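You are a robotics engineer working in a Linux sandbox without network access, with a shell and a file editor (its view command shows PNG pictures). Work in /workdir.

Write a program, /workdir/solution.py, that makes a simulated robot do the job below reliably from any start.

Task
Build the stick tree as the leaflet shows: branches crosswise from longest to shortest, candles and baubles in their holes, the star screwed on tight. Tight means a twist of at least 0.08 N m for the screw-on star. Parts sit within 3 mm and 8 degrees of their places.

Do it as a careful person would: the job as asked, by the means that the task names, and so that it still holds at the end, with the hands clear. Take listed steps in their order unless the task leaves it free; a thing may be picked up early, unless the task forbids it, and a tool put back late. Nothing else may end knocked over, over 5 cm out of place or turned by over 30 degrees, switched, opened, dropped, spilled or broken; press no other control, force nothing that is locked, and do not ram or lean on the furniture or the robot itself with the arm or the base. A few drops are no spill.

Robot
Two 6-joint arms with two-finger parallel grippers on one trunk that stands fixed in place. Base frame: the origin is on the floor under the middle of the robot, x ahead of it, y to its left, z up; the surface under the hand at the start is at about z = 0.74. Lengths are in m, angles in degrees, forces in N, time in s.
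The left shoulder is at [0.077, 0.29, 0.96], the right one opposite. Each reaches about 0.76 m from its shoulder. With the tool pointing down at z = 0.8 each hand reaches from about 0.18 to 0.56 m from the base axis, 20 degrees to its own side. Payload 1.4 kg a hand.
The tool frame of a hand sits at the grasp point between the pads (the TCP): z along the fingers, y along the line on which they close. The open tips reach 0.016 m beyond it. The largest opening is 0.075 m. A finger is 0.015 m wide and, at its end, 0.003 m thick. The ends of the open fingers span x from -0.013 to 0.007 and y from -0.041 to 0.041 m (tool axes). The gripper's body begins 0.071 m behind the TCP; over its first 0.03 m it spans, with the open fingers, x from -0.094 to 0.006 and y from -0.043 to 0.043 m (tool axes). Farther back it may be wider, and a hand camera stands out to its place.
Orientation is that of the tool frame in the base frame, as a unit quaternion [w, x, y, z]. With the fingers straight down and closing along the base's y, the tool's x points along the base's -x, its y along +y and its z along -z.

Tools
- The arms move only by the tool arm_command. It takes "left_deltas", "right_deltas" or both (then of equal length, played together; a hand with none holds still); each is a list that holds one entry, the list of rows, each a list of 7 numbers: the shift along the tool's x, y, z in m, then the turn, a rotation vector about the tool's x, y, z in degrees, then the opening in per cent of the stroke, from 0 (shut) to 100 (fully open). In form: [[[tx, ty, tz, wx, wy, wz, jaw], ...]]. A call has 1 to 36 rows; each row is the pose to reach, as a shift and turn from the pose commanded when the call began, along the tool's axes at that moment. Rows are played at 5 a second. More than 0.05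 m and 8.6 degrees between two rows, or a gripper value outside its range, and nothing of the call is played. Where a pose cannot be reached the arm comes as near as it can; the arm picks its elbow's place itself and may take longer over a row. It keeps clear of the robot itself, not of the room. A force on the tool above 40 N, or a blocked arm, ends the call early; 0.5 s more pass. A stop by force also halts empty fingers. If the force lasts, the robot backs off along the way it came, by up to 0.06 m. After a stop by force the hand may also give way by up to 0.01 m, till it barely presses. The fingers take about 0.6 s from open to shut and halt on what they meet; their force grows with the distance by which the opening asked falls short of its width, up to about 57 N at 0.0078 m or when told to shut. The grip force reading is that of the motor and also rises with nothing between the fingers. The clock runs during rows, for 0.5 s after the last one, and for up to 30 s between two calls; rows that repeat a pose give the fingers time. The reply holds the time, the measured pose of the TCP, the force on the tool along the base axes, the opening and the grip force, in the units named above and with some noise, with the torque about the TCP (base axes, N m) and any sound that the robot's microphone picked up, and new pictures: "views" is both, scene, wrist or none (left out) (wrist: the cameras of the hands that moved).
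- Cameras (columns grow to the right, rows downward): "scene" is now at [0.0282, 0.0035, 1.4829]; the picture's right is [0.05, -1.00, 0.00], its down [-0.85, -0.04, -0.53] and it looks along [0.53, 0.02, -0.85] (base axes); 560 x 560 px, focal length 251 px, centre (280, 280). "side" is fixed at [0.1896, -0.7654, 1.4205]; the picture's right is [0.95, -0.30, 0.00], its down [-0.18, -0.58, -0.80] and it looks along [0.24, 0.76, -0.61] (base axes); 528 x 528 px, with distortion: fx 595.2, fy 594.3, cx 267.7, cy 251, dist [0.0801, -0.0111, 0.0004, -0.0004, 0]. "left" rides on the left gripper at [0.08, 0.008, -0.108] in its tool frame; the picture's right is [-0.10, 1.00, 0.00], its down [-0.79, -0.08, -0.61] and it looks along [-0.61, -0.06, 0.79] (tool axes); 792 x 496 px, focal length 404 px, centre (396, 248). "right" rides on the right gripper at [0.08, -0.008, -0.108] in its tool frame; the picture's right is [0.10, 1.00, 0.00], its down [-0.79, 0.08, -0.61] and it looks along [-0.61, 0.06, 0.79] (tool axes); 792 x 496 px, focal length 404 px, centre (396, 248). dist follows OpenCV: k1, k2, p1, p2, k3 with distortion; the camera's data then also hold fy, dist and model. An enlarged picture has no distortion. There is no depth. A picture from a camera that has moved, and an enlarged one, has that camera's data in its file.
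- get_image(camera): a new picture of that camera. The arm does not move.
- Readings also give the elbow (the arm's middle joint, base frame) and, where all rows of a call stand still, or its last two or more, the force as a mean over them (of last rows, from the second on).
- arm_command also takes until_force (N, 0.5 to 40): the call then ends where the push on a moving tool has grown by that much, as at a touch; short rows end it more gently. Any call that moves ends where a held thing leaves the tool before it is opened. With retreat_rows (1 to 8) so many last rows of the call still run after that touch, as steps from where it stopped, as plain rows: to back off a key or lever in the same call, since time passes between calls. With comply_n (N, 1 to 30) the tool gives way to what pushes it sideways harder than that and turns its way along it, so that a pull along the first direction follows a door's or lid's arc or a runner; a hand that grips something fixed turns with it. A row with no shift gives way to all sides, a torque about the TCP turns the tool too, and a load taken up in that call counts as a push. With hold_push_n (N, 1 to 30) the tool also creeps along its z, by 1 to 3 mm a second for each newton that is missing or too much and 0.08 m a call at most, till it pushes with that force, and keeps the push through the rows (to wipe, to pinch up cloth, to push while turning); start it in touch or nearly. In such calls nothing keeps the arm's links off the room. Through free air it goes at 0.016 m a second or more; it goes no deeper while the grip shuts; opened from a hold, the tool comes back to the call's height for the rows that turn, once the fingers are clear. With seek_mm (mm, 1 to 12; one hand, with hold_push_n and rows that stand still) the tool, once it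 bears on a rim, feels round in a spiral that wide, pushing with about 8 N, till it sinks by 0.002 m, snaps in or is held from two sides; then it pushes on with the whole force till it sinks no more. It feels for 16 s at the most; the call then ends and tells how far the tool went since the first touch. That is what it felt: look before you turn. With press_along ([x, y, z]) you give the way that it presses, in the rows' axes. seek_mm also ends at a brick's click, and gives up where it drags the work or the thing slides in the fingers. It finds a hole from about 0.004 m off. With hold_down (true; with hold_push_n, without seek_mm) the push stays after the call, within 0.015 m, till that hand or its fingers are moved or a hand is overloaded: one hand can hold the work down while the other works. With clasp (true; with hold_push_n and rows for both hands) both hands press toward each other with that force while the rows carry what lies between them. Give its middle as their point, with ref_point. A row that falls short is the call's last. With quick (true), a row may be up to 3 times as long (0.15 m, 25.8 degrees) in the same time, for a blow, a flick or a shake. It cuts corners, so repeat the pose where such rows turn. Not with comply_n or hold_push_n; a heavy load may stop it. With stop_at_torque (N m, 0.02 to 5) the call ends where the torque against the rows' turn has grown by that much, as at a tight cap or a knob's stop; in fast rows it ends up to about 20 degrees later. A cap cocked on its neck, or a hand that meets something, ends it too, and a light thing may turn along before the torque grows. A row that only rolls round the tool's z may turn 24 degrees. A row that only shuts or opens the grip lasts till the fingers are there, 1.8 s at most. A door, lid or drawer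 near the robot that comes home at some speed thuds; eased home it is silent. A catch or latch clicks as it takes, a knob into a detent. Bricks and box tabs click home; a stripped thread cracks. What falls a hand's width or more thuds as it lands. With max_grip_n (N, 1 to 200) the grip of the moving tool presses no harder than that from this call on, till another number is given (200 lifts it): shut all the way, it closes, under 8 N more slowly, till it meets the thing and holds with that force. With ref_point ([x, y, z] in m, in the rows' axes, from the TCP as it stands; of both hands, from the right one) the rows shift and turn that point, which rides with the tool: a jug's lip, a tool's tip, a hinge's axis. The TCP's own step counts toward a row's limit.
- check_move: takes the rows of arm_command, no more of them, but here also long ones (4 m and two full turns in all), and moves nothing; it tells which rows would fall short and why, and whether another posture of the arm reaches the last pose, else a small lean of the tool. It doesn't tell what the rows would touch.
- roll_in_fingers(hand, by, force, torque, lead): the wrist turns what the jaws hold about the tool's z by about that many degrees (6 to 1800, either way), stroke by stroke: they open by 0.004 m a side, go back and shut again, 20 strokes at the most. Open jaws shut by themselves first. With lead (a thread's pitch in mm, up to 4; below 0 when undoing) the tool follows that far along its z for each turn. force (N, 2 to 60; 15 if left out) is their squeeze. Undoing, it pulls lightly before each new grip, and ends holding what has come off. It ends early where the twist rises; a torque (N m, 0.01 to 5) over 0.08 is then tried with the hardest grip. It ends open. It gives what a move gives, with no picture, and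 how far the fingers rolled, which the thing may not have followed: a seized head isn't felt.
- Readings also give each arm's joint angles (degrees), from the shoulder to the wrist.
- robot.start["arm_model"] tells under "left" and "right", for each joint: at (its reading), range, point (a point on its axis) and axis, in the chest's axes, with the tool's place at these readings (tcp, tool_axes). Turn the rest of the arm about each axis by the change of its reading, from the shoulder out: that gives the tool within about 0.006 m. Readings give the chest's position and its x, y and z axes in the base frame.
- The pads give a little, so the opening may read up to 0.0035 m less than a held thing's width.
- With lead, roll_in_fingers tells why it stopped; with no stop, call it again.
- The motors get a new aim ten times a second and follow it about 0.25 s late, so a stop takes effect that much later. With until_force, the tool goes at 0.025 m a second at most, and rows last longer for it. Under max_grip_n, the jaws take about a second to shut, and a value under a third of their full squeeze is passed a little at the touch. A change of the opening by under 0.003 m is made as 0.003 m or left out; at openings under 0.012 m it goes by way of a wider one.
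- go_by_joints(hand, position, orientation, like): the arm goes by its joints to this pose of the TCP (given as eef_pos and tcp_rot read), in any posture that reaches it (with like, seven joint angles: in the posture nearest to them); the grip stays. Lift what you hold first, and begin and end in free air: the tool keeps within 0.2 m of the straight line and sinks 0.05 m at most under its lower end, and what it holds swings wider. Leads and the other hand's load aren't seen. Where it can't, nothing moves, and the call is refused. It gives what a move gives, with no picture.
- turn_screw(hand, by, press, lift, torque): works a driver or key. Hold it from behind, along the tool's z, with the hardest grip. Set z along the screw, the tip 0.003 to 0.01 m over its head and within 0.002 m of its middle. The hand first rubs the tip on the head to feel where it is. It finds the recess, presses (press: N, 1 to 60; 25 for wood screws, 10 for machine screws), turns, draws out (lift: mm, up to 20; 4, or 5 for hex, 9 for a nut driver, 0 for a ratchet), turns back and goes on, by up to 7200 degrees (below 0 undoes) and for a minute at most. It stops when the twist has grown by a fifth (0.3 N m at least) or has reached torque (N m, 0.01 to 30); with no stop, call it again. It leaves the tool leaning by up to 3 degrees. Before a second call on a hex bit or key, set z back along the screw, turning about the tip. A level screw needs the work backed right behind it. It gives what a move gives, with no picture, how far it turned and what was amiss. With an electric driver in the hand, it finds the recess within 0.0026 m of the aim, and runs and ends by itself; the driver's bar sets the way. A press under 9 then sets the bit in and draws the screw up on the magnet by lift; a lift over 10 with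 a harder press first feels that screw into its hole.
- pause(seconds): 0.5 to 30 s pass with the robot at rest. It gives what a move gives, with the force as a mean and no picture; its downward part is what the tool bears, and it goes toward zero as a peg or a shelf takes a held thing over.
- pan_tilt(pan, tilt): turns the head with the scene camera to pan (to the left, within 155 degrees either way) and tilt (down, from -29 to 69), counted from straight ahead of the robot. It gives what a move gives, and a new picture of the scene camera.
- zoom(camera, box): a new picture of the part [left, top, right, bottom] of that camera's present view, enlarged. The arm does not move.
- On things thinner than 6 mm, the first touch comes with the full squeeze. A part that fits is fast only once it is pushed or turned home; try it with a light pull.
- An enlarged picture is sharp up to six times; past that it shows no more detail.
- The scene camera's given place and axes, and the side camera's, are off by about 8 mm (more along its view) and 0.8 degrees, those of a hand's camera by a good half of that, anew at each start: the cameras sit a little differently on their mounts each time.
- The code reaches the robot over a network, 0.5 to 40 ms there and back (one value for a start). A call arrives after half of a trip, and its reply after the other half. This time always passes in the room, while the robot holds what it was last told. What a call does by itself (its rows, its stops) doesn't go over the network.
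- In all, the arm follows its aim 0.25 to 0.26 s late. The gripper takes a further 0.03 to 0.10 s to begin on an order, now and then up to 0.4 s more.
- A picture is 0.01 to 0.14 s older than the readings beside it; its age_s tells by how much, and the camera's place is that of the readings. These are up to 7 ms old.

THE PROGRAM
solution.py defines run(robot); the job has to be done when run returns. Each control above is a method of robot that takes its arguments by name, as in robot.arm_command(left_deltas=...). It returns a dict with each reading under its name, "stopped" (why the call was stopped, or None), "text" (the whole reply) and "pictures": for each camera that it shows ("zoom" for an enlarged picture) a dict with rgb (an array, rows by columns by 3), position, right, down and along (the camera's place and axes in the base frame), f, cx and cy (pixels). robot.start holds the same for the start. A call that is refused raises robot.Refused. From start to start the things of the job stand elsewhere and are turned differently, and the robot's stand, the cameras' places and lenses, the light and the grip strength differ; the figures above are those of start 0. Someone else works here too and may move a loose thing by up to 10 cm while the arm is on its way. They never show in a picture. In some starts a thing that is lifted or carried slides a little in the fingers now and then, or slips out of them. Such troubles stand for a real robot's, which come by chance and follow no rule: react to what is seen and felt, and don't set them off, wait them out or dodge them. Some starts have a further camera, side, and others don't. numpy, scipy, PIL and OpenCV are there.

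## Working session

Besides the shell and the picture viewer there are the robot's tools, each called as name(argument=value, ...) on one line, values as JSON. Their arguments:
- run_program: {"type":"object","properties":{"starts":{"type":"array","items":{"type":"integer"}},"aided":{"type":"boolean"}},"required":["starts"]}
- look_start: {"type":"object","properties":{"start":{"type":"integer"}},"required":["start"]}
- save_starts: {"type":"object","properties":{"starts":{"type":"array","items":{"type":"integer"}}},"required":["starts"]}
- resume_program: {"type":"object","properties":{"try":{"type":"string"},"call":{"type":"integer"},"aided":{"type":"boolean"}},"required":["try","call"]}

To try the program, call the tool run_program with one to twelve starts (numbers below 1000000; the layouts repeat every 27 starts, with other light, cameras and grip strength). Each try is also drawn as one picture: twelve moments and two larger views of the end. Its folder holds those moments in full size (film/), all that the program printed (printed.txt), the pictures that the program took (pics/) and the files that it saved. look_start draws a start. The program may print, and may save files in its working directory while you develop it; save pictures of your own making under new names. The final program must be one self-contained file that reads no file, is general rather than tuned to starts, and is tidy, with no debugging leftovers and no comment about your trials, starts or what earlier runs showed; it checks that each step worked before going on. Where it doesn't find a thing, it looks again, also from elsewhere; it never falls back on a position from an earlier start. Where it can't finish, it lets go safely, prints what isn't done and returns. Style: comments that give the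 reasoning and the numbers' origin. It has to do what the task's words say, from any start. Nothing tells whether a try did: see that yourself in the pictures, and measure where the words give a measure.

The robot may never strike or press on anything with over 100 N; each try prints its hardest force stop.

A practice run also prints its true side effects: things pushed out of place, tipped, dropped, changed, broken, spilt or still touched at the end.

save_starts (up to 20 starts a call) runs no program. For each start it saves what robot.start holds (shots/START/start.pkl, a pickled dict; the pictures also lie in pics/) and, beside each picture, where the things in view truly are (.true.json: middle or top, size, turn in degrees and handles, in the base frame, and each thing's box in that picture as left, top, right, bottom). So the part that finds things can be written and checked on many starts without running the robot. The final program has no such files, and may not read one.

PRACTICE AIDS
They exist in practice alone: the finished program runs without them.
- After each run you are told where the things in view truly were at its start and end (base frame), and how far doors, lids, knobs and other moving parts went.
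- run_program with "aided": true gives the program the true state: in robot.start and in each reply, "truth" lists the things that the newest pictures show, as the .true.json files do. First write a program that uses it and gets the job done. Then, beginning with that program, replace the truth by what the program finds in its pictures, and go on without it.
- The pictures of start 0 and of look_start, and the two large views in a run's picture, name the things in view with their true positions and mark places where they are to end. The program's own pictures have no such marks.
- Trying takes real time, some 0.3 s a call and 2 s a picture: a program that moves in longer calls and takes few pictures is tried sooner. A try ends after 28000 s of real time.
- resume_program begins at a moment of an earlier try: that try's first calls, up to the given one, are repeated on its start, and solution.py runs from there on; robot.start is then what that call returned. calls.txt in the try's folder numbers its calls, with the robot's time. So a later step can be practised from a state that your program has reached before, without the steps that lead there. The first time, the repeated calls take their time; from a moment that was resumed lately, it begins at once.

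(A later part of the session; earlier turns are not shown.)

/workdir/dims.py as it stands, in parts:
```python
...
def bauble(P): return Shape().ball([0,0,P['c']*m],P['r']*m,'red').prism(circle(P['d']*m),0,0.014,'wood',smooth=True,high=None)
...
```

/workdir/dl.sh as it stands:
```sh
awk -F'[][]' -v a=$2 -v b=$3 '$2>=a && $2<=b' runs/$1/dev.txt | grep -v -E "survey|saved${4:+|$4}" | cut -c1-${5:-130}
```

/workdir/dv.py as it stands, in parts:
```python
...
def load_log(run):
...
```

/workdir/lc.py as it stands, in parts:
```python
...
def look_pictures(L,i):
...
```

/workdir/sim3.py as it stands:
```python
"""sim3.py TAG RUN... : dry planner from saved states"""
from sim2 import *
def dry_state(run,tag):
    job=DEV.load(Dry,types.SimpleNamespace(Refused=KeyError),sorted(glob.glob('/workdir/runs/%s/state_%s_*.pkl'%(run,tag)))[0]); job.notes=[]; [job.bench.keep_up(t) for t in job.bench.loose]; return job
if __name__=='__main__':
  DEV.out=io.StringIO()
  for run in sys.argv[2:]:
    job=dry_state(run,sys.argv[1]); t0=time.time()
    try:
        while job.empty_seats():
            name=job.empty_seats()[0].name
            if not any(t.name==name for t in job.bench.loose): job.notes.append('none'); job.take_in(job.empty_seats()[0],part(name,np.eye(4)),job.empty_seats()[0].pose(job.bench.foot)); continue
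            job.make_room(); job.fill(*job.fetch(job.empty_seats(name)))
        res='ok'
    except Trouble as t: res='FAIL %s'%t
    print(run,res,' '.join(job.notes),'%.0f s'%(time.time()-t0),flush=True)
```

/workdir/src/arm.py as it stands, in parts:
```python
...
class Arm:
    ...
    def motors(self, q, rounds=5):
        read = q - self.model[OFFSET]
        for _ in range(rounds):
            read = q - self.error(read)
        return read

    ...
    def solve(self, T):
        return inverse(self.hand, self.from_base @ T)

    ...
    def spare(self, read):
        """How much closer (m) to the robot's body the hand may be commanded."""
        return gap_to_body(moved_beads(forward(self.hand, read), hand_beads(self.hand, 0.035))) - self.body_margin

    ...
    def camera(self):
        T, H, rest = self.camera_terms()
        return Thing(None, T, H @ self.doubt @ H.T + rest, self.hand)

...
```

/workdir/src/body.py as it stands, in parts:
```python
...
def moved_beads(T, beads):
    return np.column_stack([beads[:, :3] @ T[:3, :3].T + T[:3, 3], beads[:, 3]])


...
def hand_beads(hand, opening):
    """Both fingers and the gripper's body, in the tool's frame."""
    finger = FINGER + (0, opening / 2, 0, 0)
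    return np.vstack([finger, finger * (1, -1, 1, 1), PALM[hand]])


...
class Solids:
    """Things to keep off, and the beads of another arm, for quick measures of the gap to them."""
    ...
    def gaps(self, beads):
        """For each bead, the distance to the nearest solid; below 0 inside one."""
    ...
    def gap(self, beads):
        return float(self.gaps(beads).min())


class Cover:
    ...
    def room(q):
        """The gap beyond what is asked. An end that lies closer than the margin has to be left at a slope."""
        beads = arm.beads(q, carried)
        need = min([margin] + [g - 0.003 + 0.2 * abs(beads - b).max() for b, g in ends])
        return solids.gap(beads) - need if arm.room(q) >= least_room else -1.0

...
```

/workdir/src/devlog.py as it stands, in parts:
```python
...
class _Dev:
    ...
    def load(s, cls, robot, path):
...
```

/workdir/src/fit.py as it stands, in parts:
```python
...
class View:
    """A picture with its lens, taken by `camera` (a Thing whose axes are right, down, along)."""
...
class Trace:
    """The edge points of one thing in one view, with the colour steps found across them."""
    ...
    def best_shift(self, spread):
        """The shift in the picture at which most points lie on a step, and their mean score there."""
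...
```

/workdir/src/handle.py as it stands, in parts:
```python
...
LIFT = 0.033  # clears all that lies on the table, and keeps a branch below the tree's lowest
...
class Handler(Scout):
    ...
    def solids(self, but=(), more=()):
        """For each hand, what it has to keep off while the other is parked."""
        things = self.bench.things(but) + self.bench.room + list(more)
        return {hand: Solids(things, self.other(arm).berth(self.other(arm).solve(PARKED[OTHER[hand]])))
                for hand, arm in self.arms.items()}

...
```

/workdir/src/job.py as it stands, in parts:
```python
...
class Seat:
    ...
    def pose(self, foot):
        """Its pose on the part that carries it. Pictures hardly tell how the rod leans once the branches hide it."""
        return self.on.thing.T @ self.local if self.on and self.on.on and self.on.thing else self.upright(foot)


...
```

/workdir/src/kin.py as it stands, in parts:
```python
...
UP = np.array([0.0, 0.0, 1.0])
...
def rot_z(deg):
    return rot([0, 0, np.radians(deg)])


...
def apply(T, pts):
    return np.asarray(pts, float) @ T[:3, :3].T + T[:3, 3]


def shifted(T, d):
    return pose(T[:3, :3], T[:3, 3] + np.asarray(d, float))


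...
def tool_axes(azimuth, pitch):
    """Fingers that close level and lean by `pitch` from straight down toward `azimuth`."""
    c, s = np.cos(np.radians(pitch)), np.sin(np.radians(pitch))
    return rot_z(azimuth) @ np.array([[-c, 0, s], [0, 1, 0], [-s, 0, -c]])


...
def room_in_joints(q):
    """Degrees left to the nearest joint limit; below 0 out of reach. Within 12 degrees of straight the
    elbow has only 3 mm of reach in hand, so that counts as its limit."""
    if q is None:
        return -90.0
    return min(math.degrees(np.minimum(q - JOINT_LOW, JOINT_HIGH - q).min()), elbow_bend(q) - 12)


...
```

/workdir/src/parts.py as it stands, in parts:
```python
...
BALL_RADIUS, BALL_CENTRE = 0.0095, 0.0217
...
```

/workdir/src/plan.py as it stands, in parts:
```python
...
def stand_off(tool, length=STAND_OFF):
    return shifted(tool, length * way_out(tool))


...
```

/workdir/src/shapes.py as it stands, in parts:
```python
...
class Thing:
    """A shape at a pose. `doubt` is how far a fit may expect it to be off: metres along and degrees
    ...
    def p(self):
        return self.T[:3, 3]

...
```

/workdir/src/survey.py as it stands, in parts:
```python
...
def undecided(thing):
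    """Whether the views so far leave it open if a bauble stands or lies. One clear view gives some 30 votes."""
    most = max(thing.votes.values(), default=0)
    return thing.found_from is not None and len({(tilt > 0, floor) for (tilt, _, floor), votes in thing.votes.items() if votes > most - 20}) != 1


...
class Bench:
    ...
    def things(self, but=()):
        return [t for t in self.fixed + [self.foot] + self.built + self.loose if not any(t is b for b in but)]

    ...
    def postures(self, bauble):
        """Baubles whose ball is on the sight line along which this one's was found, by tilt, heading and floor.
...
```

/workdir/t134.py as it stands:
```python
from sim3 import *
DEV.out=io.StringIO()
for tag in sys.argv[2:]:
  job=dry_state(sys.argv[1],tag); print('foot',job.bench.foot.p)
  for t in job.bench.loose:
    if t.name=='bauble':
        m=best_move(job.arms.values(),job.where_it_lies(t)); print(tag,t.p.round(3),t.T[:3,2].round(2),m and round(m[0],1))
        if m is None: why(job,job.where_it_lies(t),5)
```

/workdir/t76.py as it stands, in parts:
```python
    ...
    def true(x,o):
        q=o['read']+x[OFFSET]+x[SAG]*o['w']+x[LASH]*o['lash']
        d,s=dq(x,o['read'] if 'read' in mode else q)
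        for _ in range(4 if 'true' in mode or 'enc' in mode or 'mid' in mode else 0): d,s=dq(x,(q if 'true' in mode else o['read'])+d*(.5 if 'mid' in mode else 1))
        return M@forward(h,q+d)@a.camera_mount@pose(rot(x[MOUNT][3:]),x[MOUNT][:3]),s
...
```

```bash
cd /workdir && export OMP_NUM_THREADS=1 && cat > t135.py <<'E'
"""continuous search for a hold on a bauble"""
from sim3 import *
DEV.out=io.StringIO()
job=dry_state(sys.argv[1],sys.argv[2]); b=job.bench
t=min((t for t in b.loose if t.name=='bauble'),key=lambda t:t.p[0]); b.loose=[t]
print('stand',b.room[1].T[:3,3],'bauble',t.p,'frame',b.frame[:3,3],[a.body_margin for a in job.arms.values()])
S=job.solids([t]); c=apply(t.T,BALL_CENTRE*UP); stand=Solids([b.room[1]]); low=Solids([x for x in b.things([t])]+[b.room[0]])
for contact in ((0.0005,0,0.012),(0.0,0,0.0135),(0.003,0,0.0135),(-0.005,0,0.0135)):
  R=[]
  for arm in job.arms.values():
    for az,pitch,roll in itertools.product(range(90,271,10),range(20,66,4),range(-180,180,10)):
        M=tool_axes(az,pitch)@rot_z(roll)
        if abs(M[2,1])>0.68: continue
        tool=pose(M,c-M@contact); H=moved_beads(tool,hand_beads(arm.hand,0.019+0.0036))
        near=np.linalg.norm(H[:,:3]-tool[:3,3],axis=1)<0.03; g=low.gaps(H); gs=stand.gap(H)
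        if g.min()<-0.001 or gs<0: continue
        q=arm.solve(tool)
        if q is None or room_in_joints(arm.motors(q,1))<3: continue
        sp=arm.spare(arm.motors(q,1))
        R.append((min((g[near].min()+.001)/.0023,g[~near].min()/.005,gs/.005,(sp+.002)/.004),arm.hand,az,pitch,roll,'tip %.1f far %.1f stand %.1f spare %.1f'%(1000*g[near].min(),1000*g[~near].min(),1000*gs,1000*sp),np.degrees(q).round(),'room %.1f %.1f %.1f'%tuple(arm.room(arm.solve(x)) for x in (tool,stand_off(tool),shifted(tool,LIFT*UP)))))
  print(contact)
  for r in sorted(R,key=lambda r:-r[0])[:4]: print('  %.2f'%r[0],*r[1:])
E
python t135.py 032_start104 awake; python t135.py 028_start50 awake
```

```text
stand [0.0175 0.0031 0.0002] bauble [ 0.189  -0.1454  0.7395] frame [0.3646 0.0542 0.749 ] [0.006, 0.006]
(0.0005, 0, 0.012)
  -0.39 right 190 60 50 tip 1.2 far 5.5 stand 0.7 spare -3.6 [ 41.  53. -13. -10.  26. 113.] room -0.6 -3.4 -0.4
  -0.44 right 200 40 -130 tip -0.9 far -0.1 stand 1.5 spare -3.7 [ 34.  45. -24. -30.   9. -61.] room -0.7 11.4 -0.6
  -0.76 right 190 36 -140 tip 0.2 far 1.7 stand 0.3 spare -5.0 [ 31.  41. -30. -37.  12. -57.] room -2.0 8.5 -1.9
  -0.78 right 160 40 130 tip -0.9 far -0.1 stand 6.3 spare -5.1 [ 29.  41. -32. -44.  29.   9.] room -2.1 10.0 -2.0
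(0.0, 0, 0.0135)
  0.12 right 190 32 -180 tip 6.0 far 6.9 stand 0.6 spare -0.9 [ 36.  40. -28. -39.  13. -22.] room 2.1 7.5 2.2
  0.07 right 180 32 -170 tip 4.8 far 5.5 stand 0.4 spare -0.1 [ 31.  38. -33. -43.  16. -37.] room 2.9 8.8 3.0
  0.06 right 180 32 -180 tip 6.0 far 6.9 stand 0.3 spare 1.8 [ 32.  39. -32. -42.  16. -28.] room 3.2 10.3 3.2
  0.04 right 190 32 -170 tip 4.8 far 5.5 stand 0.2 spare 1.6 [ 35.  40. -29. -40.  13. -31.] room 3.2 10.0 3.2
(0.003, 0, 0.0135)
  0.21 right 190 32 170 tip 3.3 far 4.0 stand 1.0 spare -0.9 [ 37.  41. -27. -39.  14. -14.] room 2.1 8.2 2.3
  0.10 right 200 32 -180 tip 4.4 far 5.3 stand 0.5 spare -1.0 [ 40.  43. -24. -37.  10. -17.] room 2.0 6.8 2.2
  -0.00 right 200 40 -130 tip -0.8 far -0.0 stand 4.2 spare -1.0 [ 33.  46. -24. -30.   8. -60.] room 2.0 14.1 2.1
  -0.09 right 190 36 -140 tip 0.3 far 1.8 stand 2.7 spare -2.4 [ 30.  41. -29. -36.  12. -57.] room 0.6 11.2 0.8
(-0.005, 0, 0.0135)
  -0.06 right 170 36 170 tip 8.4 far 1.0 stand 2.7 spare -2.2 [ 29.  40. -33. -43.  22. -23.] room 0.8 7.6 0.9
  -0.07 right 170 32 170 tip 8.5 far 8.1 stand 1.2 spare -2.3 [ 30.  36. -36. -46.  20. -25.] room 0.7 6.0 0.9
  -0.08 right 170 28 170 tip 8.6 far 15.2 stand 0.5 spare -2.3 [ 31.  32. -39. -49.  18. -28.] room 0.7 4.5 0.9
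  -0.11 right 180 28 -180 tip 9.5 far 16.4 stand 1.8 spare -2.4 [ 34.  34. -36. -46.  15. -30.] room 0.6 4.6 0.7
stand [-0.0026  0.001   0.0001] bauble [ 0.1686 -0.1478  0.7396] frame [0.3433 0.0523 0.749 ] [0.01, 0.01]
(0.0005, 0, 0.012)
  -1.15 right 190 60 50 tip 0.3 far 5.6 stand 0.4 spare -6.6 [ 41.  54. -13. -10.  26. 113.] room -3.6 -3.8 -3.4
  -1.21 right 200 40 -130 tip -0.8 far -0.0 stand 1.3 spare -6.8 [ 34.  46. -24. -30.   9. -61.] room -3.8 8.3 -3.7
  -1.53 right 160 40 130 tip -0.8 far -0.0 stand 5.8 spare -8.1 [ 29.  41. -31. -43.  29.   9.] room -5.1 7.0 -5.0
  -1.53 right 190 36 -140 tip 0.3 far 1.8 stand 0.1 spare -8.1 [ 31.  41. -30. -37.  12. -57.] room -5.1 5.4 -5.0
(0.0, 0, 0.0135)
  0.08 right 180 32 -180 tip 6.1 far 6.9 stand 0.4 spare -1.3 [ 32.  39. -32. -42.  16. -28.] room 1.7 7.2 1.8
  0.06 right 190 32 -170 tip 4.9 far 5.6 stand 0.3 spare -1.5 [ 35.  40. -29. -39.  13. -31.] room 1.5 6.8 1.7
  -0.07 right 180 36 -180 tip 5.7 far -0.3 stand 4.5 spare -1.5 [ 31.  42. -28. -39.  18. -26.] room 1.5 8.6 1.7
  -0.29 right 180 32 -170 tip 4.9 far 5.6 stand 0.5 spare -3.2 [ 31.  38. -33. -43.  16. -37.] room -0.2 5.7 -0.0
(0.003, 0, 0.0135)
  -0.50 right 190 32 170 tip 3.4 far 4.1 stand 1.0 spare -4.0 [ 37.  41. -27. -39.  14. -14.] room -1.0 5.1 -0.8
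  -0.53 right 200 32 -180 tip 4.5 far 5.4 stand 0.5 spare -4.1 [ 40.  43. -24. -36.  10. -17.] room -1.1 4.0 -0.9
  -0.53 right 200 40 -130 tip -0.7 far 0.1 stand 4.0 spare -4.1 [ 33.  46. -23. -30.   9. -60.] room -1.1 11.0 -1.0
  -0.85 right 160 40 130 tip -0.7 far 0.1 stand 8.5 spare -5.4 [ 29.  41. -31. -43.  29.   9.] room -2.4 9.7 -2.3
(-0.005, 0, 0.0135)
  -0.82 right 170 36 170 tip 8.1 far 1.1 stand 2.7 spare -5.3 [ 29.  40. -33. -43.  22. -23.] room -2.3 4.5 -2.1
  -0.84 right 170 32 170 tip 8.2 far 8.2 stand 1.3 spare -5.4 [ 30.  36. -36. -46.  20. -25.] room -2.4 3.9 -2.2
  -0.85 right 170 28 170 tip 8.4 far 15.3 stand 0.7 spare -5.4 [ 31.  32. -39. -49.  18. -28.] room -2.4 3.7 -2.3
  -0.87 right 180 36 -180 tip 9.2 far 2.6 stand 5.0 spare -5.5 [ 32.  41. -29. -39.  18. -27.] room -2.5 4.5 -2.4
```

```bash
cd /workdir && export OMP_NUM_THREADS=1 && ls runs | grep -E "start(1|28|55|82|109)$"; python t134.py 032_start82 awake n13 n16 | cut -c1-190; python t134.py 031_start55 awake n13 | cut -c1-190;  grep -E "fetch bauble|shift|TROUBLE|examine" runs/031_start55/dev.txt | cut -c1-150; sh dl.sh 032_start82 634 668 "settle|travel" 170; grep -n "def undecided" -A8 src/survey.py;  sed -n '/def weigh_postures/,/def look_over/p' src/survey.py | head -70
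```

```text
006_start1
028_start28
029_start28
031_start55
032_start82
033_start109
foot [ 0.4597 -0.0021  0.749 ]
awake [ 0.554 -0.385  0.749] [0.04 0.05 1.  ] 0.9
awake [0.46  0.229 0.75 ] [-0.01 -0.04  1.  ] 0.9
awake [0.36  0.151 0.75 ] [ 0.   -0.02  1.  ] 0.9
awake [ 0.58  -0.278  0.751] [-0. -0.  1.] 2.4
foot [ 0.4606 -0.0043  0.7491]
n13 [0.461 0.23  0.749] [-0.01 -0.02  1.  ] 0.8
n13 [0.36  0.151 0.749] [ 0.02 -0.01  1.  ] 0.8
n13 [ 0.581 -0.279  0.75 ] [-0. -0.  1.] 2.6
n13 [ 0.557 -0.401  0.749] [0.12 0.57 0.81] 1.0
foot [ 0.4607 -0.0028  0.7491]
n16 [ 0.562 -0.406  0.741] [0.1  0.61 0.79] 3.0
foot [ 0.449 -0.003  0.749]
awake [ 0.584 -0.285  0.753] [-0.5   0.22  0.84] 4.6
awake [0.349 0.149 0.75 ] [-0.01 -0.02  1.  ] 0.8
awake [ 0.546 -0.403  0.744] [0.4  0.43 0.81] 1.5
awake [0.448 0.228 0.749] [-0.   -0.03  1.  ] 0.9
foot [ 0.4498 -0.0035  0.749 ]
n13 [0.349 0.149 0.749] [ 0.01 -0.    1.  ] 0.8
n13 [0.448 0.228 0.749] [-0.   -0.01  1.  ] 0.8
n13 [ 0.572 -0.279  0.75 ] [-0. -0.  1.] 2.7
n13 [ 0.551 -0.407  0.741] [0.18 0.6  0.78] 2.7
[46] examine bauble [ 0.588 -0.276  0.751] 1.00 19 up 0.82 True
[49] examine bauble [ 0.587 -0.286  0.752] 0.71 11 up 0.83 True
[52] examine bauble [ 0.587 -0.286  0.752] 0.17 18 up 0.83 True
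[55] examine bauble [ 0.545 -0.403  0.743] 0.77 23 up 0.80 True
[58] examine bauble [ 0.545 -0.403  0.743] 0.12 6 up 0.80 True
[62] examine bauble [ 0.545 -0.401  0.742] 0.59 18 up 0.82 True
[63] shift star left [0.428 0.121 0.758] [0.364 0.343 0.757] 
[238] TROUBLE the branch 5 is not where it was
[474] fetch bauble 13 right cost 12.1 play 0.008 0.004 hold [-8. -0. 31.] [ 0.64  0.   -0.77]
[488] TROUBLE the bauble sits badly in the fingers
[502] TROUBLE the bauble sits badly in the fingers
[529] TROUBLE the bauble has slid in the fingers
[559] examine bauble [0.35  0.149 0.749] 0.96 23 up 1.00 False
[561] examine bauble [0.449 0.229 0.749] 0.93 23 up 1.00 False
[564] examine bauble [ 0.572 -0.278  0.75 ] 0.89 18 up 1.00 False
[566] examine bauble [ 0.511 -0.275  0.753] 0.92 24 up 0.22 False
[566] fetch bauble 14 right cost 10.1 play 0.008 0.0006 hold [-10.   0.  27.] [ 0.94  0.   -0.34]
[581] TROUBLE the bauble sits badly in the fingers
[606] TROUBLE the bauble sits badly in the fingers
[630] examine bauble [0.35  0.148 0.749] 0.91 27 up 1.00 False
[632] examine bauble [0.449 0.227 0.749] 0.81 25 up 1.00 False
[635] examine bauble [ 0.572 -0.278  0.75 ] 0.94 18 up 1.00 False
[637] examine bauble [ 0.358 -0.305  0.753] 0.88 26 up 0.22 False
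[637] fetch bauble 14 right cost 9.5 play 0.004 0.002 hold [-11.   1.  26.] [ 0.87  0.   -0.5 ]
[669] fetch bauble 13 left cost 9.9 play 0.008 0.004 hold [-6.  0. 32.] [ 0.54  0.   -0.84]
[730] fetch bauble 15 left cost 2.7 play 0.008 0.008 hold [-8.  0. 29.] [ 0.64  0.   -0.77]
[761] fetch bauble 16 right cost 4.1 play 0.008 0.008 hold [-9.  0. 30.] [ 0.77  0.   -0.64]
[634] left bauble 0.92 32 [ -0.1  -0.3  -0.   -0.6 -15.7   3.4] foot [ 1.1 -0.6  0.1  0.  -0.1 -4.3]
[634] shift bauble right [ 0.562 -0.406  0.741] [ 0.354 -0.07   0.749] 
[637] pick bauble score 0.86 seen 21 moved 0.0034 6.8 up 0.78
[639] pick bauble score 0.83 seen 24 moved 0.0015 1.7 up 0.77
[644] at grip [ 0.7 -0.2 -1. ] opening 0.0275 asked 0.027
[645] gripped 0.0165 0.019
[646] lifted 0.83 24 grip off [-0.1  0.   3.   0.   0.   0. ]
[650]    held bauble [[6.58, 0.44], [22.87, 0.85], [10.54, 0.58], [21.6, 0.85], [24.03, 0.88]] [   8.     2.    -7.9 -207.8  543.7   13.6]
[650] carried bauble score 0.82 slid 0.0078 33.9 cost 1.0 play 0.008 hands 2
[650] TROUBLE the bauble sits badly in the fingers
[660]    held bauble [[36.73, 0.88]] [-0.4  0.2  0.2  0.3 18.9 -2.3]
[666]    held bauble [[25.3, 0.8], [25.55, 0.85], [25.95, 0.85], [25.57, 0.84], [25.43, 0.83]] [  -0.7    0.9    1.5 -217.   -29.9  -23.4]
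[666] carried bauble score 0.85 slid 0.0039 12.6 cost 5.9 play 0.0006 hands 2
[667] TROUBLE the bauble slipped out of the fingers
57:def undecided(thing):
58-    """Whether the views so far leave it open if a bauble stands or lies. One clear view gives some 30 votes."""
59-    most = max(thing.votes.values(), default=0)
60-    return thing.found_from is not None and len({(tilt > 0, floor) for (tilt, _, floor), votes in thing.votes.items() if votes > most - 20}) != 1
61-
62-
63-def stands_out(view, tone, by):
64-    """Where a tone (0-255) is greater than in the 12 cm round about."""
65-    tone, half = np.clip(tone, 0, 255).astype(np.uint8), view.pixels(0.06, view.camera.p * (1, 1, 0) + BOARD_TOP * UP)
    def weigh_postures(self, view, bauble, covers):
        """One view may show neither a bauble's thin stem nor how high its ball is, so the views vote on its posture."""
        guesses, others = self.postures(bauble), self.things([bauble]) + covers
        millimetre, votes = 0.001 * view.f / np.linalg.norm(bauble.p - view.camera.p), {}
        for key, guess in guesses.items():
            trace = Trace(view, guess, others, 3 + int(3 * millimetre), 2 * millimetre)
            # Stray edges give a share of about 0.2.
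            votes[key] = trace.n and (trace.best_shift(1 + int(millimetre))[1] - 0.2) * trace.weight.sum()
        if max(votes.values(), default=0) > 3:
            # Most baubles stand, on the board or the table, and a shadow may pass for a stem.
            bauble.votes = {key: 0.9 * bauble.votes.get(key, 0) + votes[key] + 6 * guess.T[2, 2] - 4 * (key[2] > BOARD_TOP)
                            for key, guess in guesses.items()}
            best = guesses[max(votes, key=bauble.votes.get)]
            if best.T[:3, 2] @ bauble.T[:3, 2] < 0.95 or gap(best.T, bauble.T)[0] > 0.006:
                bauble.score = agreement(fit([(view, best)], others, 0.003, (2, 1.2), 4))
                bauble.T, bauble.doubt = best.T, afresh(best)

    def guesses(self, view, kind, names, covers):
        """Groups of poses, each group for one place where a part of this kind may be."""
        yellow = view.soft[..., :2].min(2) - view.soft[..., 2]
        if kind in ORNAMENTS:
            yield from ([part(kind, T, SEATED)] for _, T in self.rack_holes())
        if kind == "branch":
            yield from self.branch_guesses(view, names, covers)
        elif kind == "rod":
            yield [part(kind, self.fixed[0].T.copy(), SEATED)]
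        elif kind == "lying rod":
            for mask in stands_out(view, yellow, 12), stands_out(view, 255 - view.soft[..., 1], 25):  # its top, and its shade
                for pixels, _ in self.unexplained(view, mask, 6e-4, covers):
                    points = view.on_level(pixels, self.on_floor(view, pixels.mean(0), ROD_WIDTH / 2)[2])
                    _, spread, axes = np.linalg.svd(np.cov(points.T))
                    if 0.03 ** 2 < spread[0] < 0.08 ** 2 and spread[1] < 0.01 ** 2:
                        yield [part("rod", pose(rot_z(heading(along)) @ LYING, points.mean(0) - back * along))
                               for along in (axes[0], -axes[0]) for back in np.arange(0.06, 0.15, 0.008)]
        elif kind == "lying candle":
            grey = 255 * view.soft.min(2) / (view.soft.max(2) + 20)
            for pixels, area in self.unexplained(view, stands_out(view, grey, 30), 1.5e-4, covers, ("board", "branch", "foot", "rack")):
                p, turns = self.on_floor(view, pixels.mean(0), CANDLE_WIDTH / 2), [rot_z(yaw) @ LYING for yaw in range(0, 360, 10)]
                if area < 9e-4:
                    yield [part("candle", pose(R, p - 0.031 * R[:, 2])) for R in turns]
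        elif kind == "bauble":
            # The brown of the racks may pass for a dull red.
            red = (paint_match(view.soft, "red") > 0.5) & (~silhouettes(view, self.fixed[:3], 2) | (view.soft[..., 0] > 2 * view.soft[..., 1] + 30))
            for pixels, area in self.unexplained(view, red, 0.4e-4, covers, ("board", "branch", "rack", "holder")):
                if area < 6e-4:
                    bauble = part("bauble", pose(None, self.on_floor(view, pixels.mean(0), BALL_CENTRE) - BALL_CENTRE * UP))
                    fit([(view, bauble)], self.things() + covers, 0.007, (2, 1.2), 4)
                    bauble.found_from = view.camera.p
                    self.weigh_postures(view, bauble, covers)
                    yield [bauble]
        elif kind == "star":
            # In bright light the star is as pale as the wood, but always yellower than what is round it.
            for pixels, area in self.unexplained(view, stands_out(view, yellow, 22), 4e-4, covers):
                p = self.on_floor(view, pixels.mean(0), 0.010) - 0.004 * UP
                turns = [rot_z(yaw) @ LYING @ rot_z(90) for yaw in range(0, 360, 12)]
                if area < 25e-4:
                    yield [part(kind, pose(R, p - 0.032 * R[:, 2])) for R in turns]

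    def find_tree(self, view, covers, least=0.002):
        """Follow the foot, with all that is built on it, if it has gone farther than `least`. Returns the fit's score."""
        tries = []
        for search, turn in ((0.004, 0), (0.004, -8), (0.03, 0), (0.03, -25), (0.03, 25), (0.11, 0)):
            move = turned(np.eye(4), np.radians(turn) * UP, self.foot.p)
            foot = part("foot", move @ self.foot.T, ((search, search, 0.0001), (0.02, 0.02, 5)))
            riders = [Thing(t.shape, move @ t.T, carrier=foot) for t in self.built]
            tries.append((agreement(fit([(view, foot)], riders + self.fixed + covers, search, (5, 3, 2, 1.2), 5)), foot.T))
            if tries[-1][0] > 0.7:
                break
        score, T = max(tries, key=lambda t: t[0])
        far, turn = gap(T, self.foot.T)
```

```bash
cd /workdir && export OMP_NUM_THREADS=1 && python lc.py 032_start82 0.563,-0.393,0.757 45 4 4 r637 637 r639 639 && cp tmp/a.png tmp/b1.png && sh dl.sh 031_start55 474 490 "settle|travel" 150; python lc.py 031_start55 0.553,-0.393,0.757 45 4 4 r475-480 475-480 && python -c "
import cv2,numpy as np
a,b=cv2.imread('tmp/b1.png'),cv2.imread('tmp/a.png'); cv2.imwrite('tmp/a.png',np.vstack([a,b]))"; grep -h "gripped.* 0.019$" runs/03[012]*/dev.txt | awk '{print $3}' | sort | uniq -c | tr '\n' ' '
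```

```text
[474] left candle 0.93 72 [ -0.1   0.2   0.4   0.6 -24.2  -7.4] foot [ 0.7 -0.6  0.  -0.   0.  -3.4]
[474] fetch bauble 13 right cost 12.1 play 0.008 0.004 hold [-8. -0. 31.] [ 0.64  0.   -0.77]
[477] pick bauble score 0.95 seen 20 moved 0.0026 1.1 up 0.78
[479] pick bauble score 1.00 seen 21 moved 0.0005 2.8 up 0.77
[482] at grip [ 0.2 -0.2 -0.2] opening 0.035 asked 0.035
[483] gripped 0.017 0.019
[484] lifted 1.00 21 grip off [0.1 0.  0.1 0.  0.  0. ]
[488]    held bauble [[18.1, 0.64], [18.01, 0.82], [17.53, 0.67], [17.92, 0.81], [20.77, 0.87]] [ -11.3    2.1   -3.6 -143.4 -748.1    4. ]
[488] carried bauble score 0.84 slid 0.0098 43.7 cost 7.9 play 0.004 hands 2
[488] TROUBLE the bauble sits badly in the fingers
      2 0.0       2 0.0165       2 0.0166       2 0.0167      20 0.0168      23 0.0169      33 0.017      24 0.0171      24 0.0172      14 0.0173       5 0.0174       2 0.0175 
```

View /workdir/tmp/a.png

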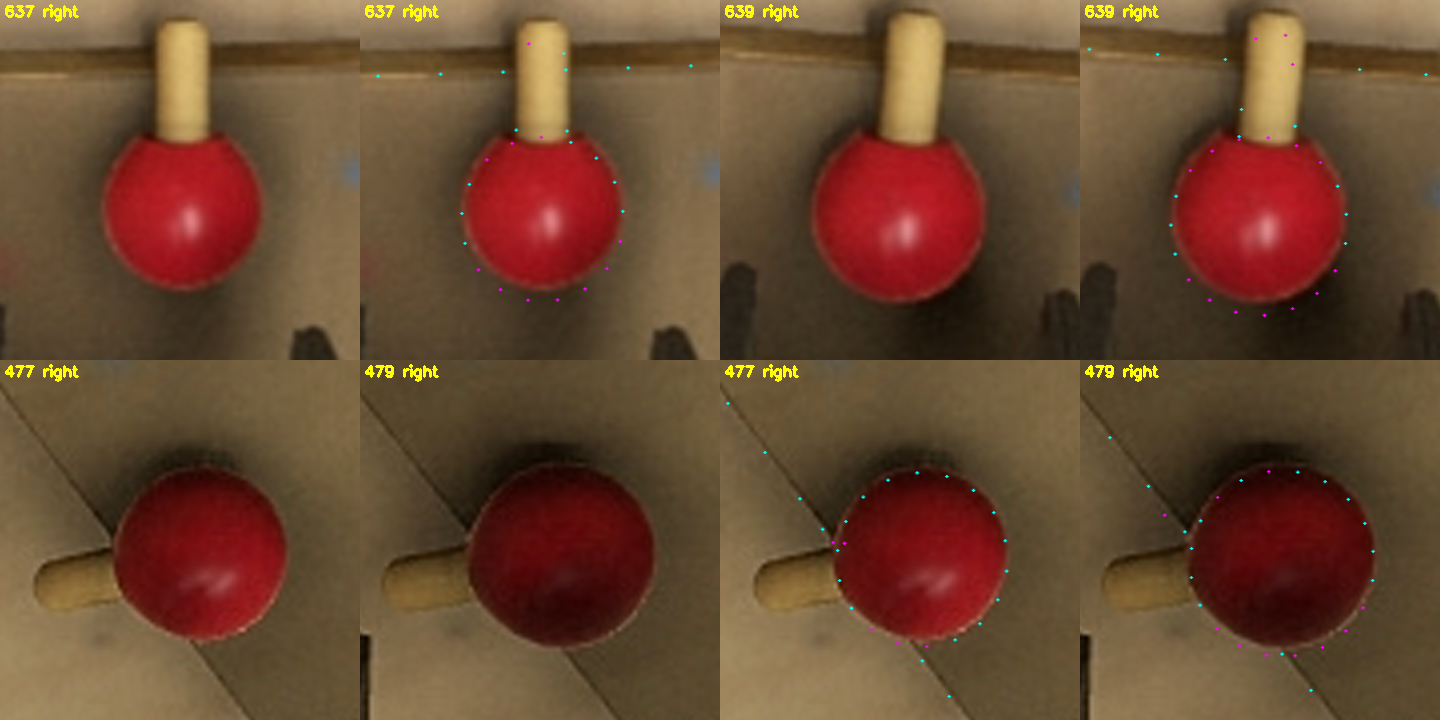

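```bash
cd /workdir && sed -n '/    def postures/,/def weigh_postures/p' src/survey.py; sed -n '/    def floor/,/def unexplained/p' src/survey.py | head -60; sed -n '/    def keep_up/,/^    def [a-z_]*(/p' src/survey.py | head -0; sed -n '/    def find_again/,$p' src/survey.py; sed -n '/^def bauble_shape/,/^def star/p' src/parts.py; grep -n "def showed" -A4 src/*.py | head -8
```

```text
    def postures(self, bauble):
        """Baubles whose ball is on the sight line along which this one's was found, by tilt, heading and floor.
        One stands on its stem, leans its ball on something, or lies with the stem any way round: on the floor,
        or in the air, as the ball is not quite round."""
        eye, ball, props = bauble.found_from, apply(bauble.T, BALL_CENTRE * UP), Solids(self.things([bauble]))
        found, near, (tops, bears) = {}, 0.003 * np.array([(1, 1, 0), (-1, -1, 0)]), self.tops()
        ways = (0, 360, BALL_CENTRE), (35, 20, 0.0195), (55, 15, 0.015), (75, 12, BALL_RADIUS), (112, 15, 0.009), (158, 45, 0.009)
        for (tilt, step, height), floor in itertools.product(ways, tops):
            p = eye + (ball - eye) * (floor + height - eye[2]) / (ball[2] - eye[2])
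            leans = 0 < tilt < 75
            if props.gap(specks(p)) < BALL_RADIUS + 0.003 if leans else any(bears(at, floor) for at in p + near):
                for yaw in range(0, 360, step):
                    T = pose(rot_z(yaw) @ rot([0, np.radians(tilt), 0]), p) @ pose(None, -BALL_CENTRE * UP)
                    if not leans or any(bears(at, floor) for at in T[:3, 3] + near):
                        found[tilt, yaw, floor] = part("bauble", T, FOUND_LYING if tilt else FOUND_STANDING)
        return found

    def weigh_postures(self, view, bauble, covers):
    def floor(self, p):
        """The height of the board or table under a point."""
        x, y, _ = apply(inv(self.frame), p)
        return BOARD_TOP if -0.170 < x < 0.149 and abs(y) < 0.4 else BOARD_TOP - BOARD_HEIGHT

    def tops(self):
        """The heights of all that a part may have dropped onto, from the top down, and a test for such a place."""
        things = [self.room[0], self.foot] + self.fixed[1:] + [t for t in self.built if t.name.startswith("branch")]
        heights = [-BOARD_HEIGHT, 0, RACK_HEIGHT, PLATE_HEIGHT] + [SOCKET_TOP + (i + 1) * BRANCH_HEIGHT for i in range(len(things) - 5)]
        solids = Solids(things)
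        return [BOARD_TOP + h for h in heights[::-1]], lambda p, top: 0 < solids.gap(specks((*p[:2], top + 0.005))) < 0.008

    def on_floor(self, view, uv, height):
        """Where a sight line is `height` above the first top that it meets."""
        tops, bears = self.tops()
        return view.on_level(uv, next((top for top in tops if bears(view.on_level(uv, top + 0.008), top)), tops[-1]) + height)

    def keep_up(self, thing):
        """A view from afar may put a part some millimetres into the board or the table."""
        points = apply(thing.T, np.vstack(thing.shape.corners))
        depth = -Solids(self.fixed[3:4] + self.room[:1]).gap(specks(points))
        thing.T = shifted(thing.T, max(0, depth - 0.0005) * UP)

    def on_table(self, p):
        x, y, _ = apply(inv(self.frame), p)
        return -0.26 < x < 0.45 and abs(y) < 0.58

    def rack_holes(self):
        """Each hole's rack, and the pose of an ornament in it."""
        return [(rack, rack.T @ pose(None, (0, y, RACK_HEIGHT - STEM_LENGTH)))
                for rack in self.fixed if rack.name == "rack" for y in RACK_HOLES]

    def unexplained(self, view, mask, least, covers, grounds=("board",)):
    def find_again(self, view, thing, covers):
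        """Take a loose part to where a view shows one of its name, if it does."""
        wanted = [t.name for t in self.loose]
        self.loose.remove(thing)
        self.find_parts(view, wanted, covers, 0.65)
        if not self.missing(wanted):
            vars(thing).update(vars(self.loose.pop()))
        self.loose.append(thing)

    def doubted(self, thing):
        return any(t.name == thing.name and gap(t.T, thing.T)[0] < 0.03 for t in self.phantoms)

    def missing(self, wanted):
        return list((Counter(wanted) - Counter(t.name for t in self.loose)).elements())

    def taken(self, thing):
        """Whether another part already fills this one's middle."""
        middle = specks(apply(thing.T, thing.shape.beads[:, :3].mean(0)))
        return bool(self.loose + self.built) and Solids(self.loose + self.built).gap(middle) < 0.001
def bauble_shape():
    s = stem_shape().ball((0, 0, BALL_CENTRE), BALL_RADIUS, "red")
    return s.post(2 * BALL_RADIUS, BALL_CENTRE - BALL_RADIUS, BALL_CENTRE + BALL_RADIUS)


def star_shape():
src/survey.py:52:def showed(thing):
src/survey.py-53-    """Whether the last look showed a part where it is thought to be. A bauble has few points, and gleams."""
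src/survey.py-54-    return thing.score > (0.55 if thing.name == "bauble" else 0.65)
src/survey.py-55-
src/survey.py-56-
```

```bash
cd /workdir && export OMP_NUM_THREADS=1 && cat > t136.py <<'E'
"""t136.py RUN tag x,y n... : posture votes in given looks"""
from sim3 import *
import lc
DEV.out=io.StringIO()
run,tag=sys.argv[1:3]; job=dry_state(run,tag); b=job.bench; xy=eval(sys.argv[3])
t=min((t for t in b.loose if t.name=='bauble'),key=lambda t:np.linalg.norm(t.p[:2]-xy))
def top(v,n=6): return [(k[0],k[1],round(k[2],3),round(x,1)) for k,x in sorted(v.items(),key=lambda kv:-kv[1])[:n]]
print('found_from',t.found_from,'ball',apply(t.T,BALL_CENTRE*UP),'undecided',undecided(t),top(t.votes))
L=load_log(run)
for i,e in enumerate(L):
    if e[1]=='note' and e[2]['tag']=='look' and str(e[0]) in sys.argv[4:]:
        for name,p,pts,T in lc.look_pictures(L,i)[0]:
            view=View(p,Thing(None,T)); mm=0.001*view.f/np.linalg.norm(t.p-view.camera.p); votes={}; N={}
            for key,g in b.postures(t).items():
                tr=Trace(view,g,b.things([t]),3+int(3*mm),2*mm); votes[key]=tr.n and (tr.best_shift(1+int(mm))[1]-0.2)*tr.weight.sum(); N[key]=tr.n
            print(e[0],name,'px/mm %.1f'%mm,top(votes),[N[k] for k in sorted(votes,key=lambda k:-votes[k])[:6]])
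E
python t136.py 031_start55 n13 0.55,-0.4 55 58 62 477 479; python t136.py 032_start82 n16 0.55,-0.4 637 639; sed -n '/^class Trace/,/^def agreement/p' src/fit.py; sed -n '/^def stem_shape/,/^def candle/p' src/parts.py
```

```text
found_from [0.0269 0.     1.4839] ball [ 0.5545 -0.394   0.7582] undecided False [(35, 60, 0.74, np.float64(116.5)), (35, 80, 0.74, np.float64(114.3)), (35, 100, 0.74, np.float64(113.5)), (35, 120, 0.74, np.float64(113.3)), (35, 140, 0.74, np.float64(112.3)), (35, 40, 0.74, np.float64(111.4))]
55 right px/mm 2.1 [(75, 96, 0.749, np.float64(20.8)), (75, 84, 0.749, np.float64(20.8)), (55, 105, 0.74, np.float64(18.6)), (55, 120, 0.74, np.float64(18.6)), (75, 72, 0.749, np.float64(18.4)), (75, 60, 0.749, np.float64(18.3))] [44, 44, 44, 41, 46, 46]
58 left px/mm 1.4 [(75, 252, 0.749, np.float64(11.6)), (75, 204, 0.749, np.float64(11.1)), (75, 240, 0.749, np.float64(10.4)), (75, 264, 0.749, np.float64(10.2)), (75, 228, 0.749, np.float64(10.1)), (75, 216, 0.749, np.float64(9.9))] [45, 47, 46, 44, 46, 45]
62 right px/mm 2.0 [(75, 84, 0.749, np.float64(24.6)), (75, 96, 0.749, np.float64(24.1)), (75, 108, 0.749, np.float64(23.5)), (112, 90, 0.749, np.float64(22.7)), (55, 105, 0.74, np.float64(21.7)), (75, 168, 0.749, np.float64(21.7))] [46, 47, 47, 47, 38, 49]
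477 right px/mm 2.0 [(75, 84, 0.749, np.float64(19.0)), (75, 96, 0.749, np.float64(18.6)), (55, 90, 0.74, np.float64(17.3)), (75, 60, 0.749, np.float64(16.6)), (55, 75, 0.74, np.float64(16.5)), (55, 105, 0.74, np.float64(16.5))] [46, 43, 39, 48, 41, 35]
479 right px/mm 2.2 [(75, 96, 0.749, np.float64(16.6)), (112, 60, 0.749, np.float64(15.6)), (75, 84, 0.749, np.float64(15.4)), (55, 90, 0.74, np.float64(15.4)), (55, 45, 0.74, np.float64(14.7)), (55, 105, 0.74, np.float64(14.2))] [42, 48, 46, 39, 40, 35]
found_from [ 0.03   -0.0056  1.4875] ball [ 0.5642 -0.3924  0.758 ] undecided True [(35, 80, 0.74, np.float64(118.9)), (35, 60, 0.74, np.float64(117.4)), (35, 100, 0.74, np.float64(115.8)), (35, 120, 0.74, np.float64(114.6)), (75, 84, 0.749, np.float64(112.2)), (75, 72, 0.749, np.float64(105.5))]
637 right px/mm 2.0 [(75, 84, 0.749, np.float64(23.5)), (112, 90, 0.749, np.float64(22.2)), (75, 96, 0.749, np.float64(21.2)), (35, 80, 0.74, np.float64(20.4)), (35, 100, 0.74, np.float64(19.6)), (75, 72, 0.749, np.float64(19.1))] [46, 43, 46, 40, 40, 46]
639 right px/mm 2.2 [(75, 84, 0.749, np.float64(21.4)), (75, 96, 0.749, np.float64(20.3)), (112, 90, 0.749, np.float64(19.7)), (35, 80, 0.74, np.float64(19.3)), (75, 108, 0.749, np.float64(18.3)), (35, 100, 0.74, np.float64(18.2))] [47, 47, 44, 40, 47, 40]
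class Trace:
    """The edge points of one thing in one view, with the colour steps found across them."""

    def __init__(self, view, thing, others, reach, spacing):
        self.view, self.thing = view, thing
        eye = view.camera.p
        t = thing.shape.outline_points(apply(inv(thing.T), eye), spacing / view.f)
        points = apply(thing.T, t[:, :3])
        uv, depth = view.project(points)
        keep = view.inside(uv) & (depth > 0.03)
        self.expected = int(keep.sum())
        keep[keep] = ~hidden(eye, points[keep], [thing], -0.0003)
        keep[keep] = ~hidden(eye, points[keep], [o for o in others if o is not thing], -0.0002)
        t, points, uv = t[keep], points[keep], uv[keep]
        self.local, self.weight, self.uv, self.n = t[:, :3], t[:, 11], uv, len(t)
        self.steps = np.arange(-reach, reach + 1)
        if not self.n:
            return
        R = thing.T[:3, :3]
        tangent = view.project(points + 1e-4 * t[:, 3:6] @ R.T)[0] - uv
        tangent /= np.linalg.norm(tangent, axis=1, keepdims=True) + 1e-12
        normal = tangent[:, ::-1] * (1, -1)
        inward = view.project(points + 1e-4 * t[:, 6:9] @ R.T)[0] - uv
        self.normal = normal * np.where((normal * inward).sum(1) < 0, -1, 1)[:, None]
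        across = np.arange(-reach - 3, reach + 4)[None, :, None, None] * self.normal[:, None, None]
        along = np.array([-1.5, 0, 1.5])[None, None, :, None] * tangent[:, None, None]
        rgb = view.colours(uv[:, None, None] + across + along).mean(2)
        # The root evens out steps in bright and in dark places.
        tone = np.sqrt(rgb + 6)
        step = tone[:, 4:-2] - tone[:, 2:-4]
        self.slope = np.linalg.norm(rgb[:, 4:-2] - rgb[:, 2:-4], axis=2)
        strength = np.linalg.norm(step, axis=2) + np.linalg.norm(step - step.mean(2, keepdims=True), axis=2)
        match = np.ones_like(strength)
        for paint in np.unique(t[:, 9]).astype(int):
            rows = t[:, 9] == paint
            match[rows] = paint_match(rgb[rows, 6:], PAINTS[paint])
        if reach < 10:  # deep shade shows no colour, but a step close to its expected place counts there too
            match = np.maximum(match, np.clip((55 - rgb[:, 6:].max(2)) / 25, 0, 0.9))
        rim = t[:, 10] == RIM
        match[rim] *= step[rim].sum(2) > 0
        self.strength = np.clip(strength - 0.15, 0, None) * match
        self.score = self.strength / (self.strength + 1.0)

    def best_shift(self, spread):
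        """The shift in the picture at which most points lie on a step, and their mean score there."""
        reach = self.steps[-1]
        stride = max(1, reach // 20)
        grid = np.arange(-(reach // stride), reach // stride + 1) * stride
        shifts = np.stack(np.meshgrid(grid, grid), -1).reshape(-1, 2)
        shifts = shifts[np.linalg.norm(shifts, axis=1) <= reach]
        score = ndimage.gaussian_filter1d(ndimage.maximum_filter1d(self.score, 2 * (spread // 2) + stride, axis=1),
                                          max(0.5, spread / 2), axis=1)
        index = np.rint(self.normal @ shifts.T).astype(int) + reach
        votes = self.weight @ np.take_along_axis(score, index, 1) / self.weight.sum()
        best = np.argmax(votes * (1 - 0.15 * (shifts ** 2).sum(1) / reach ** 2))
        return shifts[best], votes[best]

    def pick(self, width, shift=(0, 0)):
        """Take for each point the best step near where it is expected, to a fraction of a pixel."""
        off = self.steps - (self.normal @ shift)[:, None]
        peak = np.zeros_like(self.score, bool)
        peak[:, 1:-1] = (self.slope[:, 1:-1] >= self.slope[:, :-2]) & (self.slope[:, 1:-1] > self.slope[:, 2:])
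        merit = self.score * peak * np.exp(-0.5 * (off / width) ** 2) * (abs(off) < 2.5 * width)
        k = np.clip(merit.argmax(1), 1, len(self.steps) - 2)
        i = np.arange(self.n)
        a, b, c = self.slope[i, k - 1], self.slope[i, k], self.slope[i, k + 1]
        fraction = np.clip(0.5 * (c - a) / np.maximum(2 * b - a - c, 1e-6), -0.5, 0.5)
        self.found = (self.uv * self.normal).sum(1) + self.steps[k] + fraction
        self.trust = self.weight * np.clip(2 * self.score[i, k], 0, 1) * (merit[i, k] > 0.01)

    def misfit(self):
        """Pixels by which each point misses its step, and their change with a move of the point (base axes)."""
        view = self.view
        points = apply(self.thing.T, self.local)
        uv, depth = view.project(points)
        slant = ((uv - view.centre) * self.normal).sum(1)
        rate = np.column_stack([self.normal * view.f, -slant]) / depth[:, None] @ view.camera.T[:3, :3].T
        return (uv * self.normal).sum(1) - self.found, rate, points

    def agreement(self, within=1.5):
        """The share of the points that lie on a clear step."""
        if not self.n:
            return 0.0
        return float((self.trust * (abs(self.misfit()[0]) < within)).sum() / self.weight.sum())


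def doubt_matrix(doubt):
    if isinstance(doubt, np.ndarray):
        return doubt
    return np.diag(np.concatenate([np.broadcast_to(doubt[0], 3), np.radians(np.broadcast_to(doubt[1], 3))]) ** 2)


def surprise(thing, before):
    """The square of how far a fit has moved a thing, measured by its doubt and 1.5 mm or degrees more."""
    moved = difference(thing.T, before)
    return float(moved @ np.linalg.solve(doubt_matrix(thing.doubt) + doubt_matrix((0.0015, 1.5)), moved))


def leeway(view, thing):
    """How far (m) the doubts let a thing lie from its expected place in a view."""
    far = np.linalg.norm(thing.p - view.camera.p)
    movers = [(thing, 0.03)] + ([] if thing.carrier is view.camera else [(view.camera, far), (thing.carrier, 0.15)])
    spreads = [(np.diag(doubt_matrix(x.doubt)), lever) for x, lever in movers if x and x.doubt is not None]
    return min(0.03, 2.5 * math.sqrt(sum(v[:3].max() + v[3:].max() * lever ** 2 for v, lever in spreads)))


def fit(pairs, others=(), search=0.0, rounds=(4, 2, 1.2), spacing=7):
    """Move the things and cameras that have a doubt until the edges lie on the pictures' colour steps.

    `pairs` are (view, thing); `search` (m; None: as the doubts allow) is how far each may be off at first, and
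    `rounds` the pixels within which a step is sought after that. All that moved gets its remaining
    `covariance`. Returns the traces."""
    things = list({id(t): t for _, t in pairs}.values())
    blockers = things + [o for o in others if not any(o is t for t in things)]
    free = list({id(x): x for v, t in pairs for x in (v.camera, t, t.carrier) if x and x.doubt is not None}.values())
    slot = {id(x): slice(6 * i, 6 * i + 6) for i, x in enumerate(free)}
    prior = {id(x): x.T.copy() for x in free}
    stiffness = [np.linalg.inv(doubt_matrix(x.doubt)) for x in free]
    traces, H = [], np.eye(6 * len(free))
    for turn, width in enumerate(rounds):
        traces = []
        for view, thing in pairs:
            wide = 0 if turn else leeway(view, thing) if search is None else search
            trace = Trace(view, thing, blockers, int(2.5 * width) + 2 + view.pixels(wide, thing.p), spacing)
            if trace.n:
                trace.pick(width, trace.best_shift(int(width))[0] if wide else (0, 0))
            traces.append(trace)
        for inner in range(5 if free else 0):
            H, g = np.zeros((6 * len(free),) * 2), np.zeros(6 * len(free))
            for x, K in zip(free, stiffness):
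                s = slot[id(x)]
                H[s, s] += K
                g[s] += K @ difference(x.T, prior[id(x)])
            for trace in traces:
                camera, carrier = trace.view.camera, trace.thing.carrier
                movers = [(trace.thing, 1)] + ([] if carrier is camera else [(carrier, 1), (camera, -1)])
                movers = [(x, sign) for x, sign in movers if id(x) in slot]
                if not trace.n or not movers:
                    continue
                miss, rate, points = trace.misfit()
                scale = max(0.5 * width, 0.6) if inner > 1 else max(width, np.median(abs(miss)))
                # Neighbouring points share their errors, so each counts as good to 1 px only.
                w = trace.trust / (1 + (miss / scale) ** 2)
                J = np.hstack([sign * np.hstack([rate, cross(points - x.p, rate)]) for x, sign in movers])
                index = np.r_[tuple(slot[id(x)] for x, _ in movers)]
                H[np.ix_(index, index)] += J.T @ (J * w[:, None])
                g[index] += J.T @ (w * miss)
            move = -np.linalg.solve(H, g)
            for x in free:
                old, x.T = x.T, displaced(x.T, move[slot[id(x)]])
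                for rider in (t for t in blockers if t.carrier is x):
                    rider.T = x.T @ inv(old) @ rider.T
                    if id(rider) in prior:
                        prior[id(rider)] = x.T @ inv(old) @ prior[id(rider)]
    covariance = np.linalg.inv(H)
    for x in free:
        x.covariance = covariance[slot[id(x)], slot[id(x)]]
    return traces
def stem_shape():
    s = Shape().prism(circle(STEM_WIDTH), CHAMFER, STEM_LENGTH, "wood", smooth=True, low=None, high=None)
    s.prism(circle(STEM_WIDTH / 1.5), 0, CHAMFER, "wood", taper=1.5, smooth=True, high=None)
    return s.post(STEM_WIDTH, 0, STEM_LENGTH)


def candle_shape():
```

```bash
cd /workdir && export OMP_NUM_THREADS=1 && cat > t137.py <<'E'
import glob,re,json
for d in sorted(glob.glob('runs/0[23][9012]_*/dev.txt')):
    if d[5:8]<'029': continue
    s=int(d.split('start')[1].split('/')[0]); up=None; out=[]
    for l in open(d):
        m=re.match(r'\[(\d+)\] pick bauble.* up (\S+)',l)
        if m: up=(m[1],float(m[2]))
        m=re.match(r'\[(\d+)\] carried bauble.* slid \S+ (\S+)',l)
        if m and up:
            if up[1]<.97 or float(m[2])>8: out.append('%s:up%.2f>%.0f'%(*up,float(m[2])))
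            up=None
    if out: print(s%27,d[5:].split('/')[0],' '.join(out))
for s in range(27):
    T={}
    for c in ('scene','left','right','side'):
        try: D=json.load(open(f'shots/{s}/pics/000_{c}.true.json'))
        except: continue
        for t in D['things']:
            if 'bauble' in t['name'] and t['tilt']>3: T[tuple(t['centre'])]=t['tilt']
    if T: print(s,T,end='; ')
E
python t137.py | sort -n
```

```text
1 029_start28 527:up0.55>16
1 031_start55 479:up0.77>44 570:up0.16>7 641:up0.20>9 674:up1.00>8
1 032_start82 508:up1.00>9 639:up0.77>34
2 029_start29 515:up0.21>21 569:up0.96>14 696:up1.00>24
2 {(0.542, 0.404, 0.757): 75}; 9 {(0.65, -0.388, 0.748): 75}; 24 {(0.276, 0.203, 0.754): 35}; 26 {(0.589, 0.263, 0.766): 4}; 
4 029_start31 563:up0.96>14
7 032_start88 474:up-0.40>1 494:up0.21>6 529:up1.00>10
8 030_start35 613:up1.00>10
9 029_start36 499:up-0.02>1
9 031_start63 488:up0.18>33 527:up0.21>3 553:up0.28>10 576:up0.22>3
13 030_start40 823:up1.00>11
14 030_start41 628:up1.00>12
16 030_start43 574:up0.13>19 636:up0.20>4
16 031_start70 779:up0.22>1
17 029_start44 571:up0.97>14 619:up0.86>58 662:up0.96>2
18 031_start45 594:up1.00>9
20 029_start47 529:up0.15>16 789:up0.32>1 815:up0.95>18
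21 030_start48 595:up0.27>1 632:up0.20>2
24 029_start51 534:up0.94>17 581:up0.79>2
24 031_start78 457:up0.81>2 537:up0.28>3 558:up0.22>0
25 029_start52 624:up0.98>14
26 030_start53 621:up0.17>30
26 032_start80 676:up0.13>28 776:up0.22>3
```

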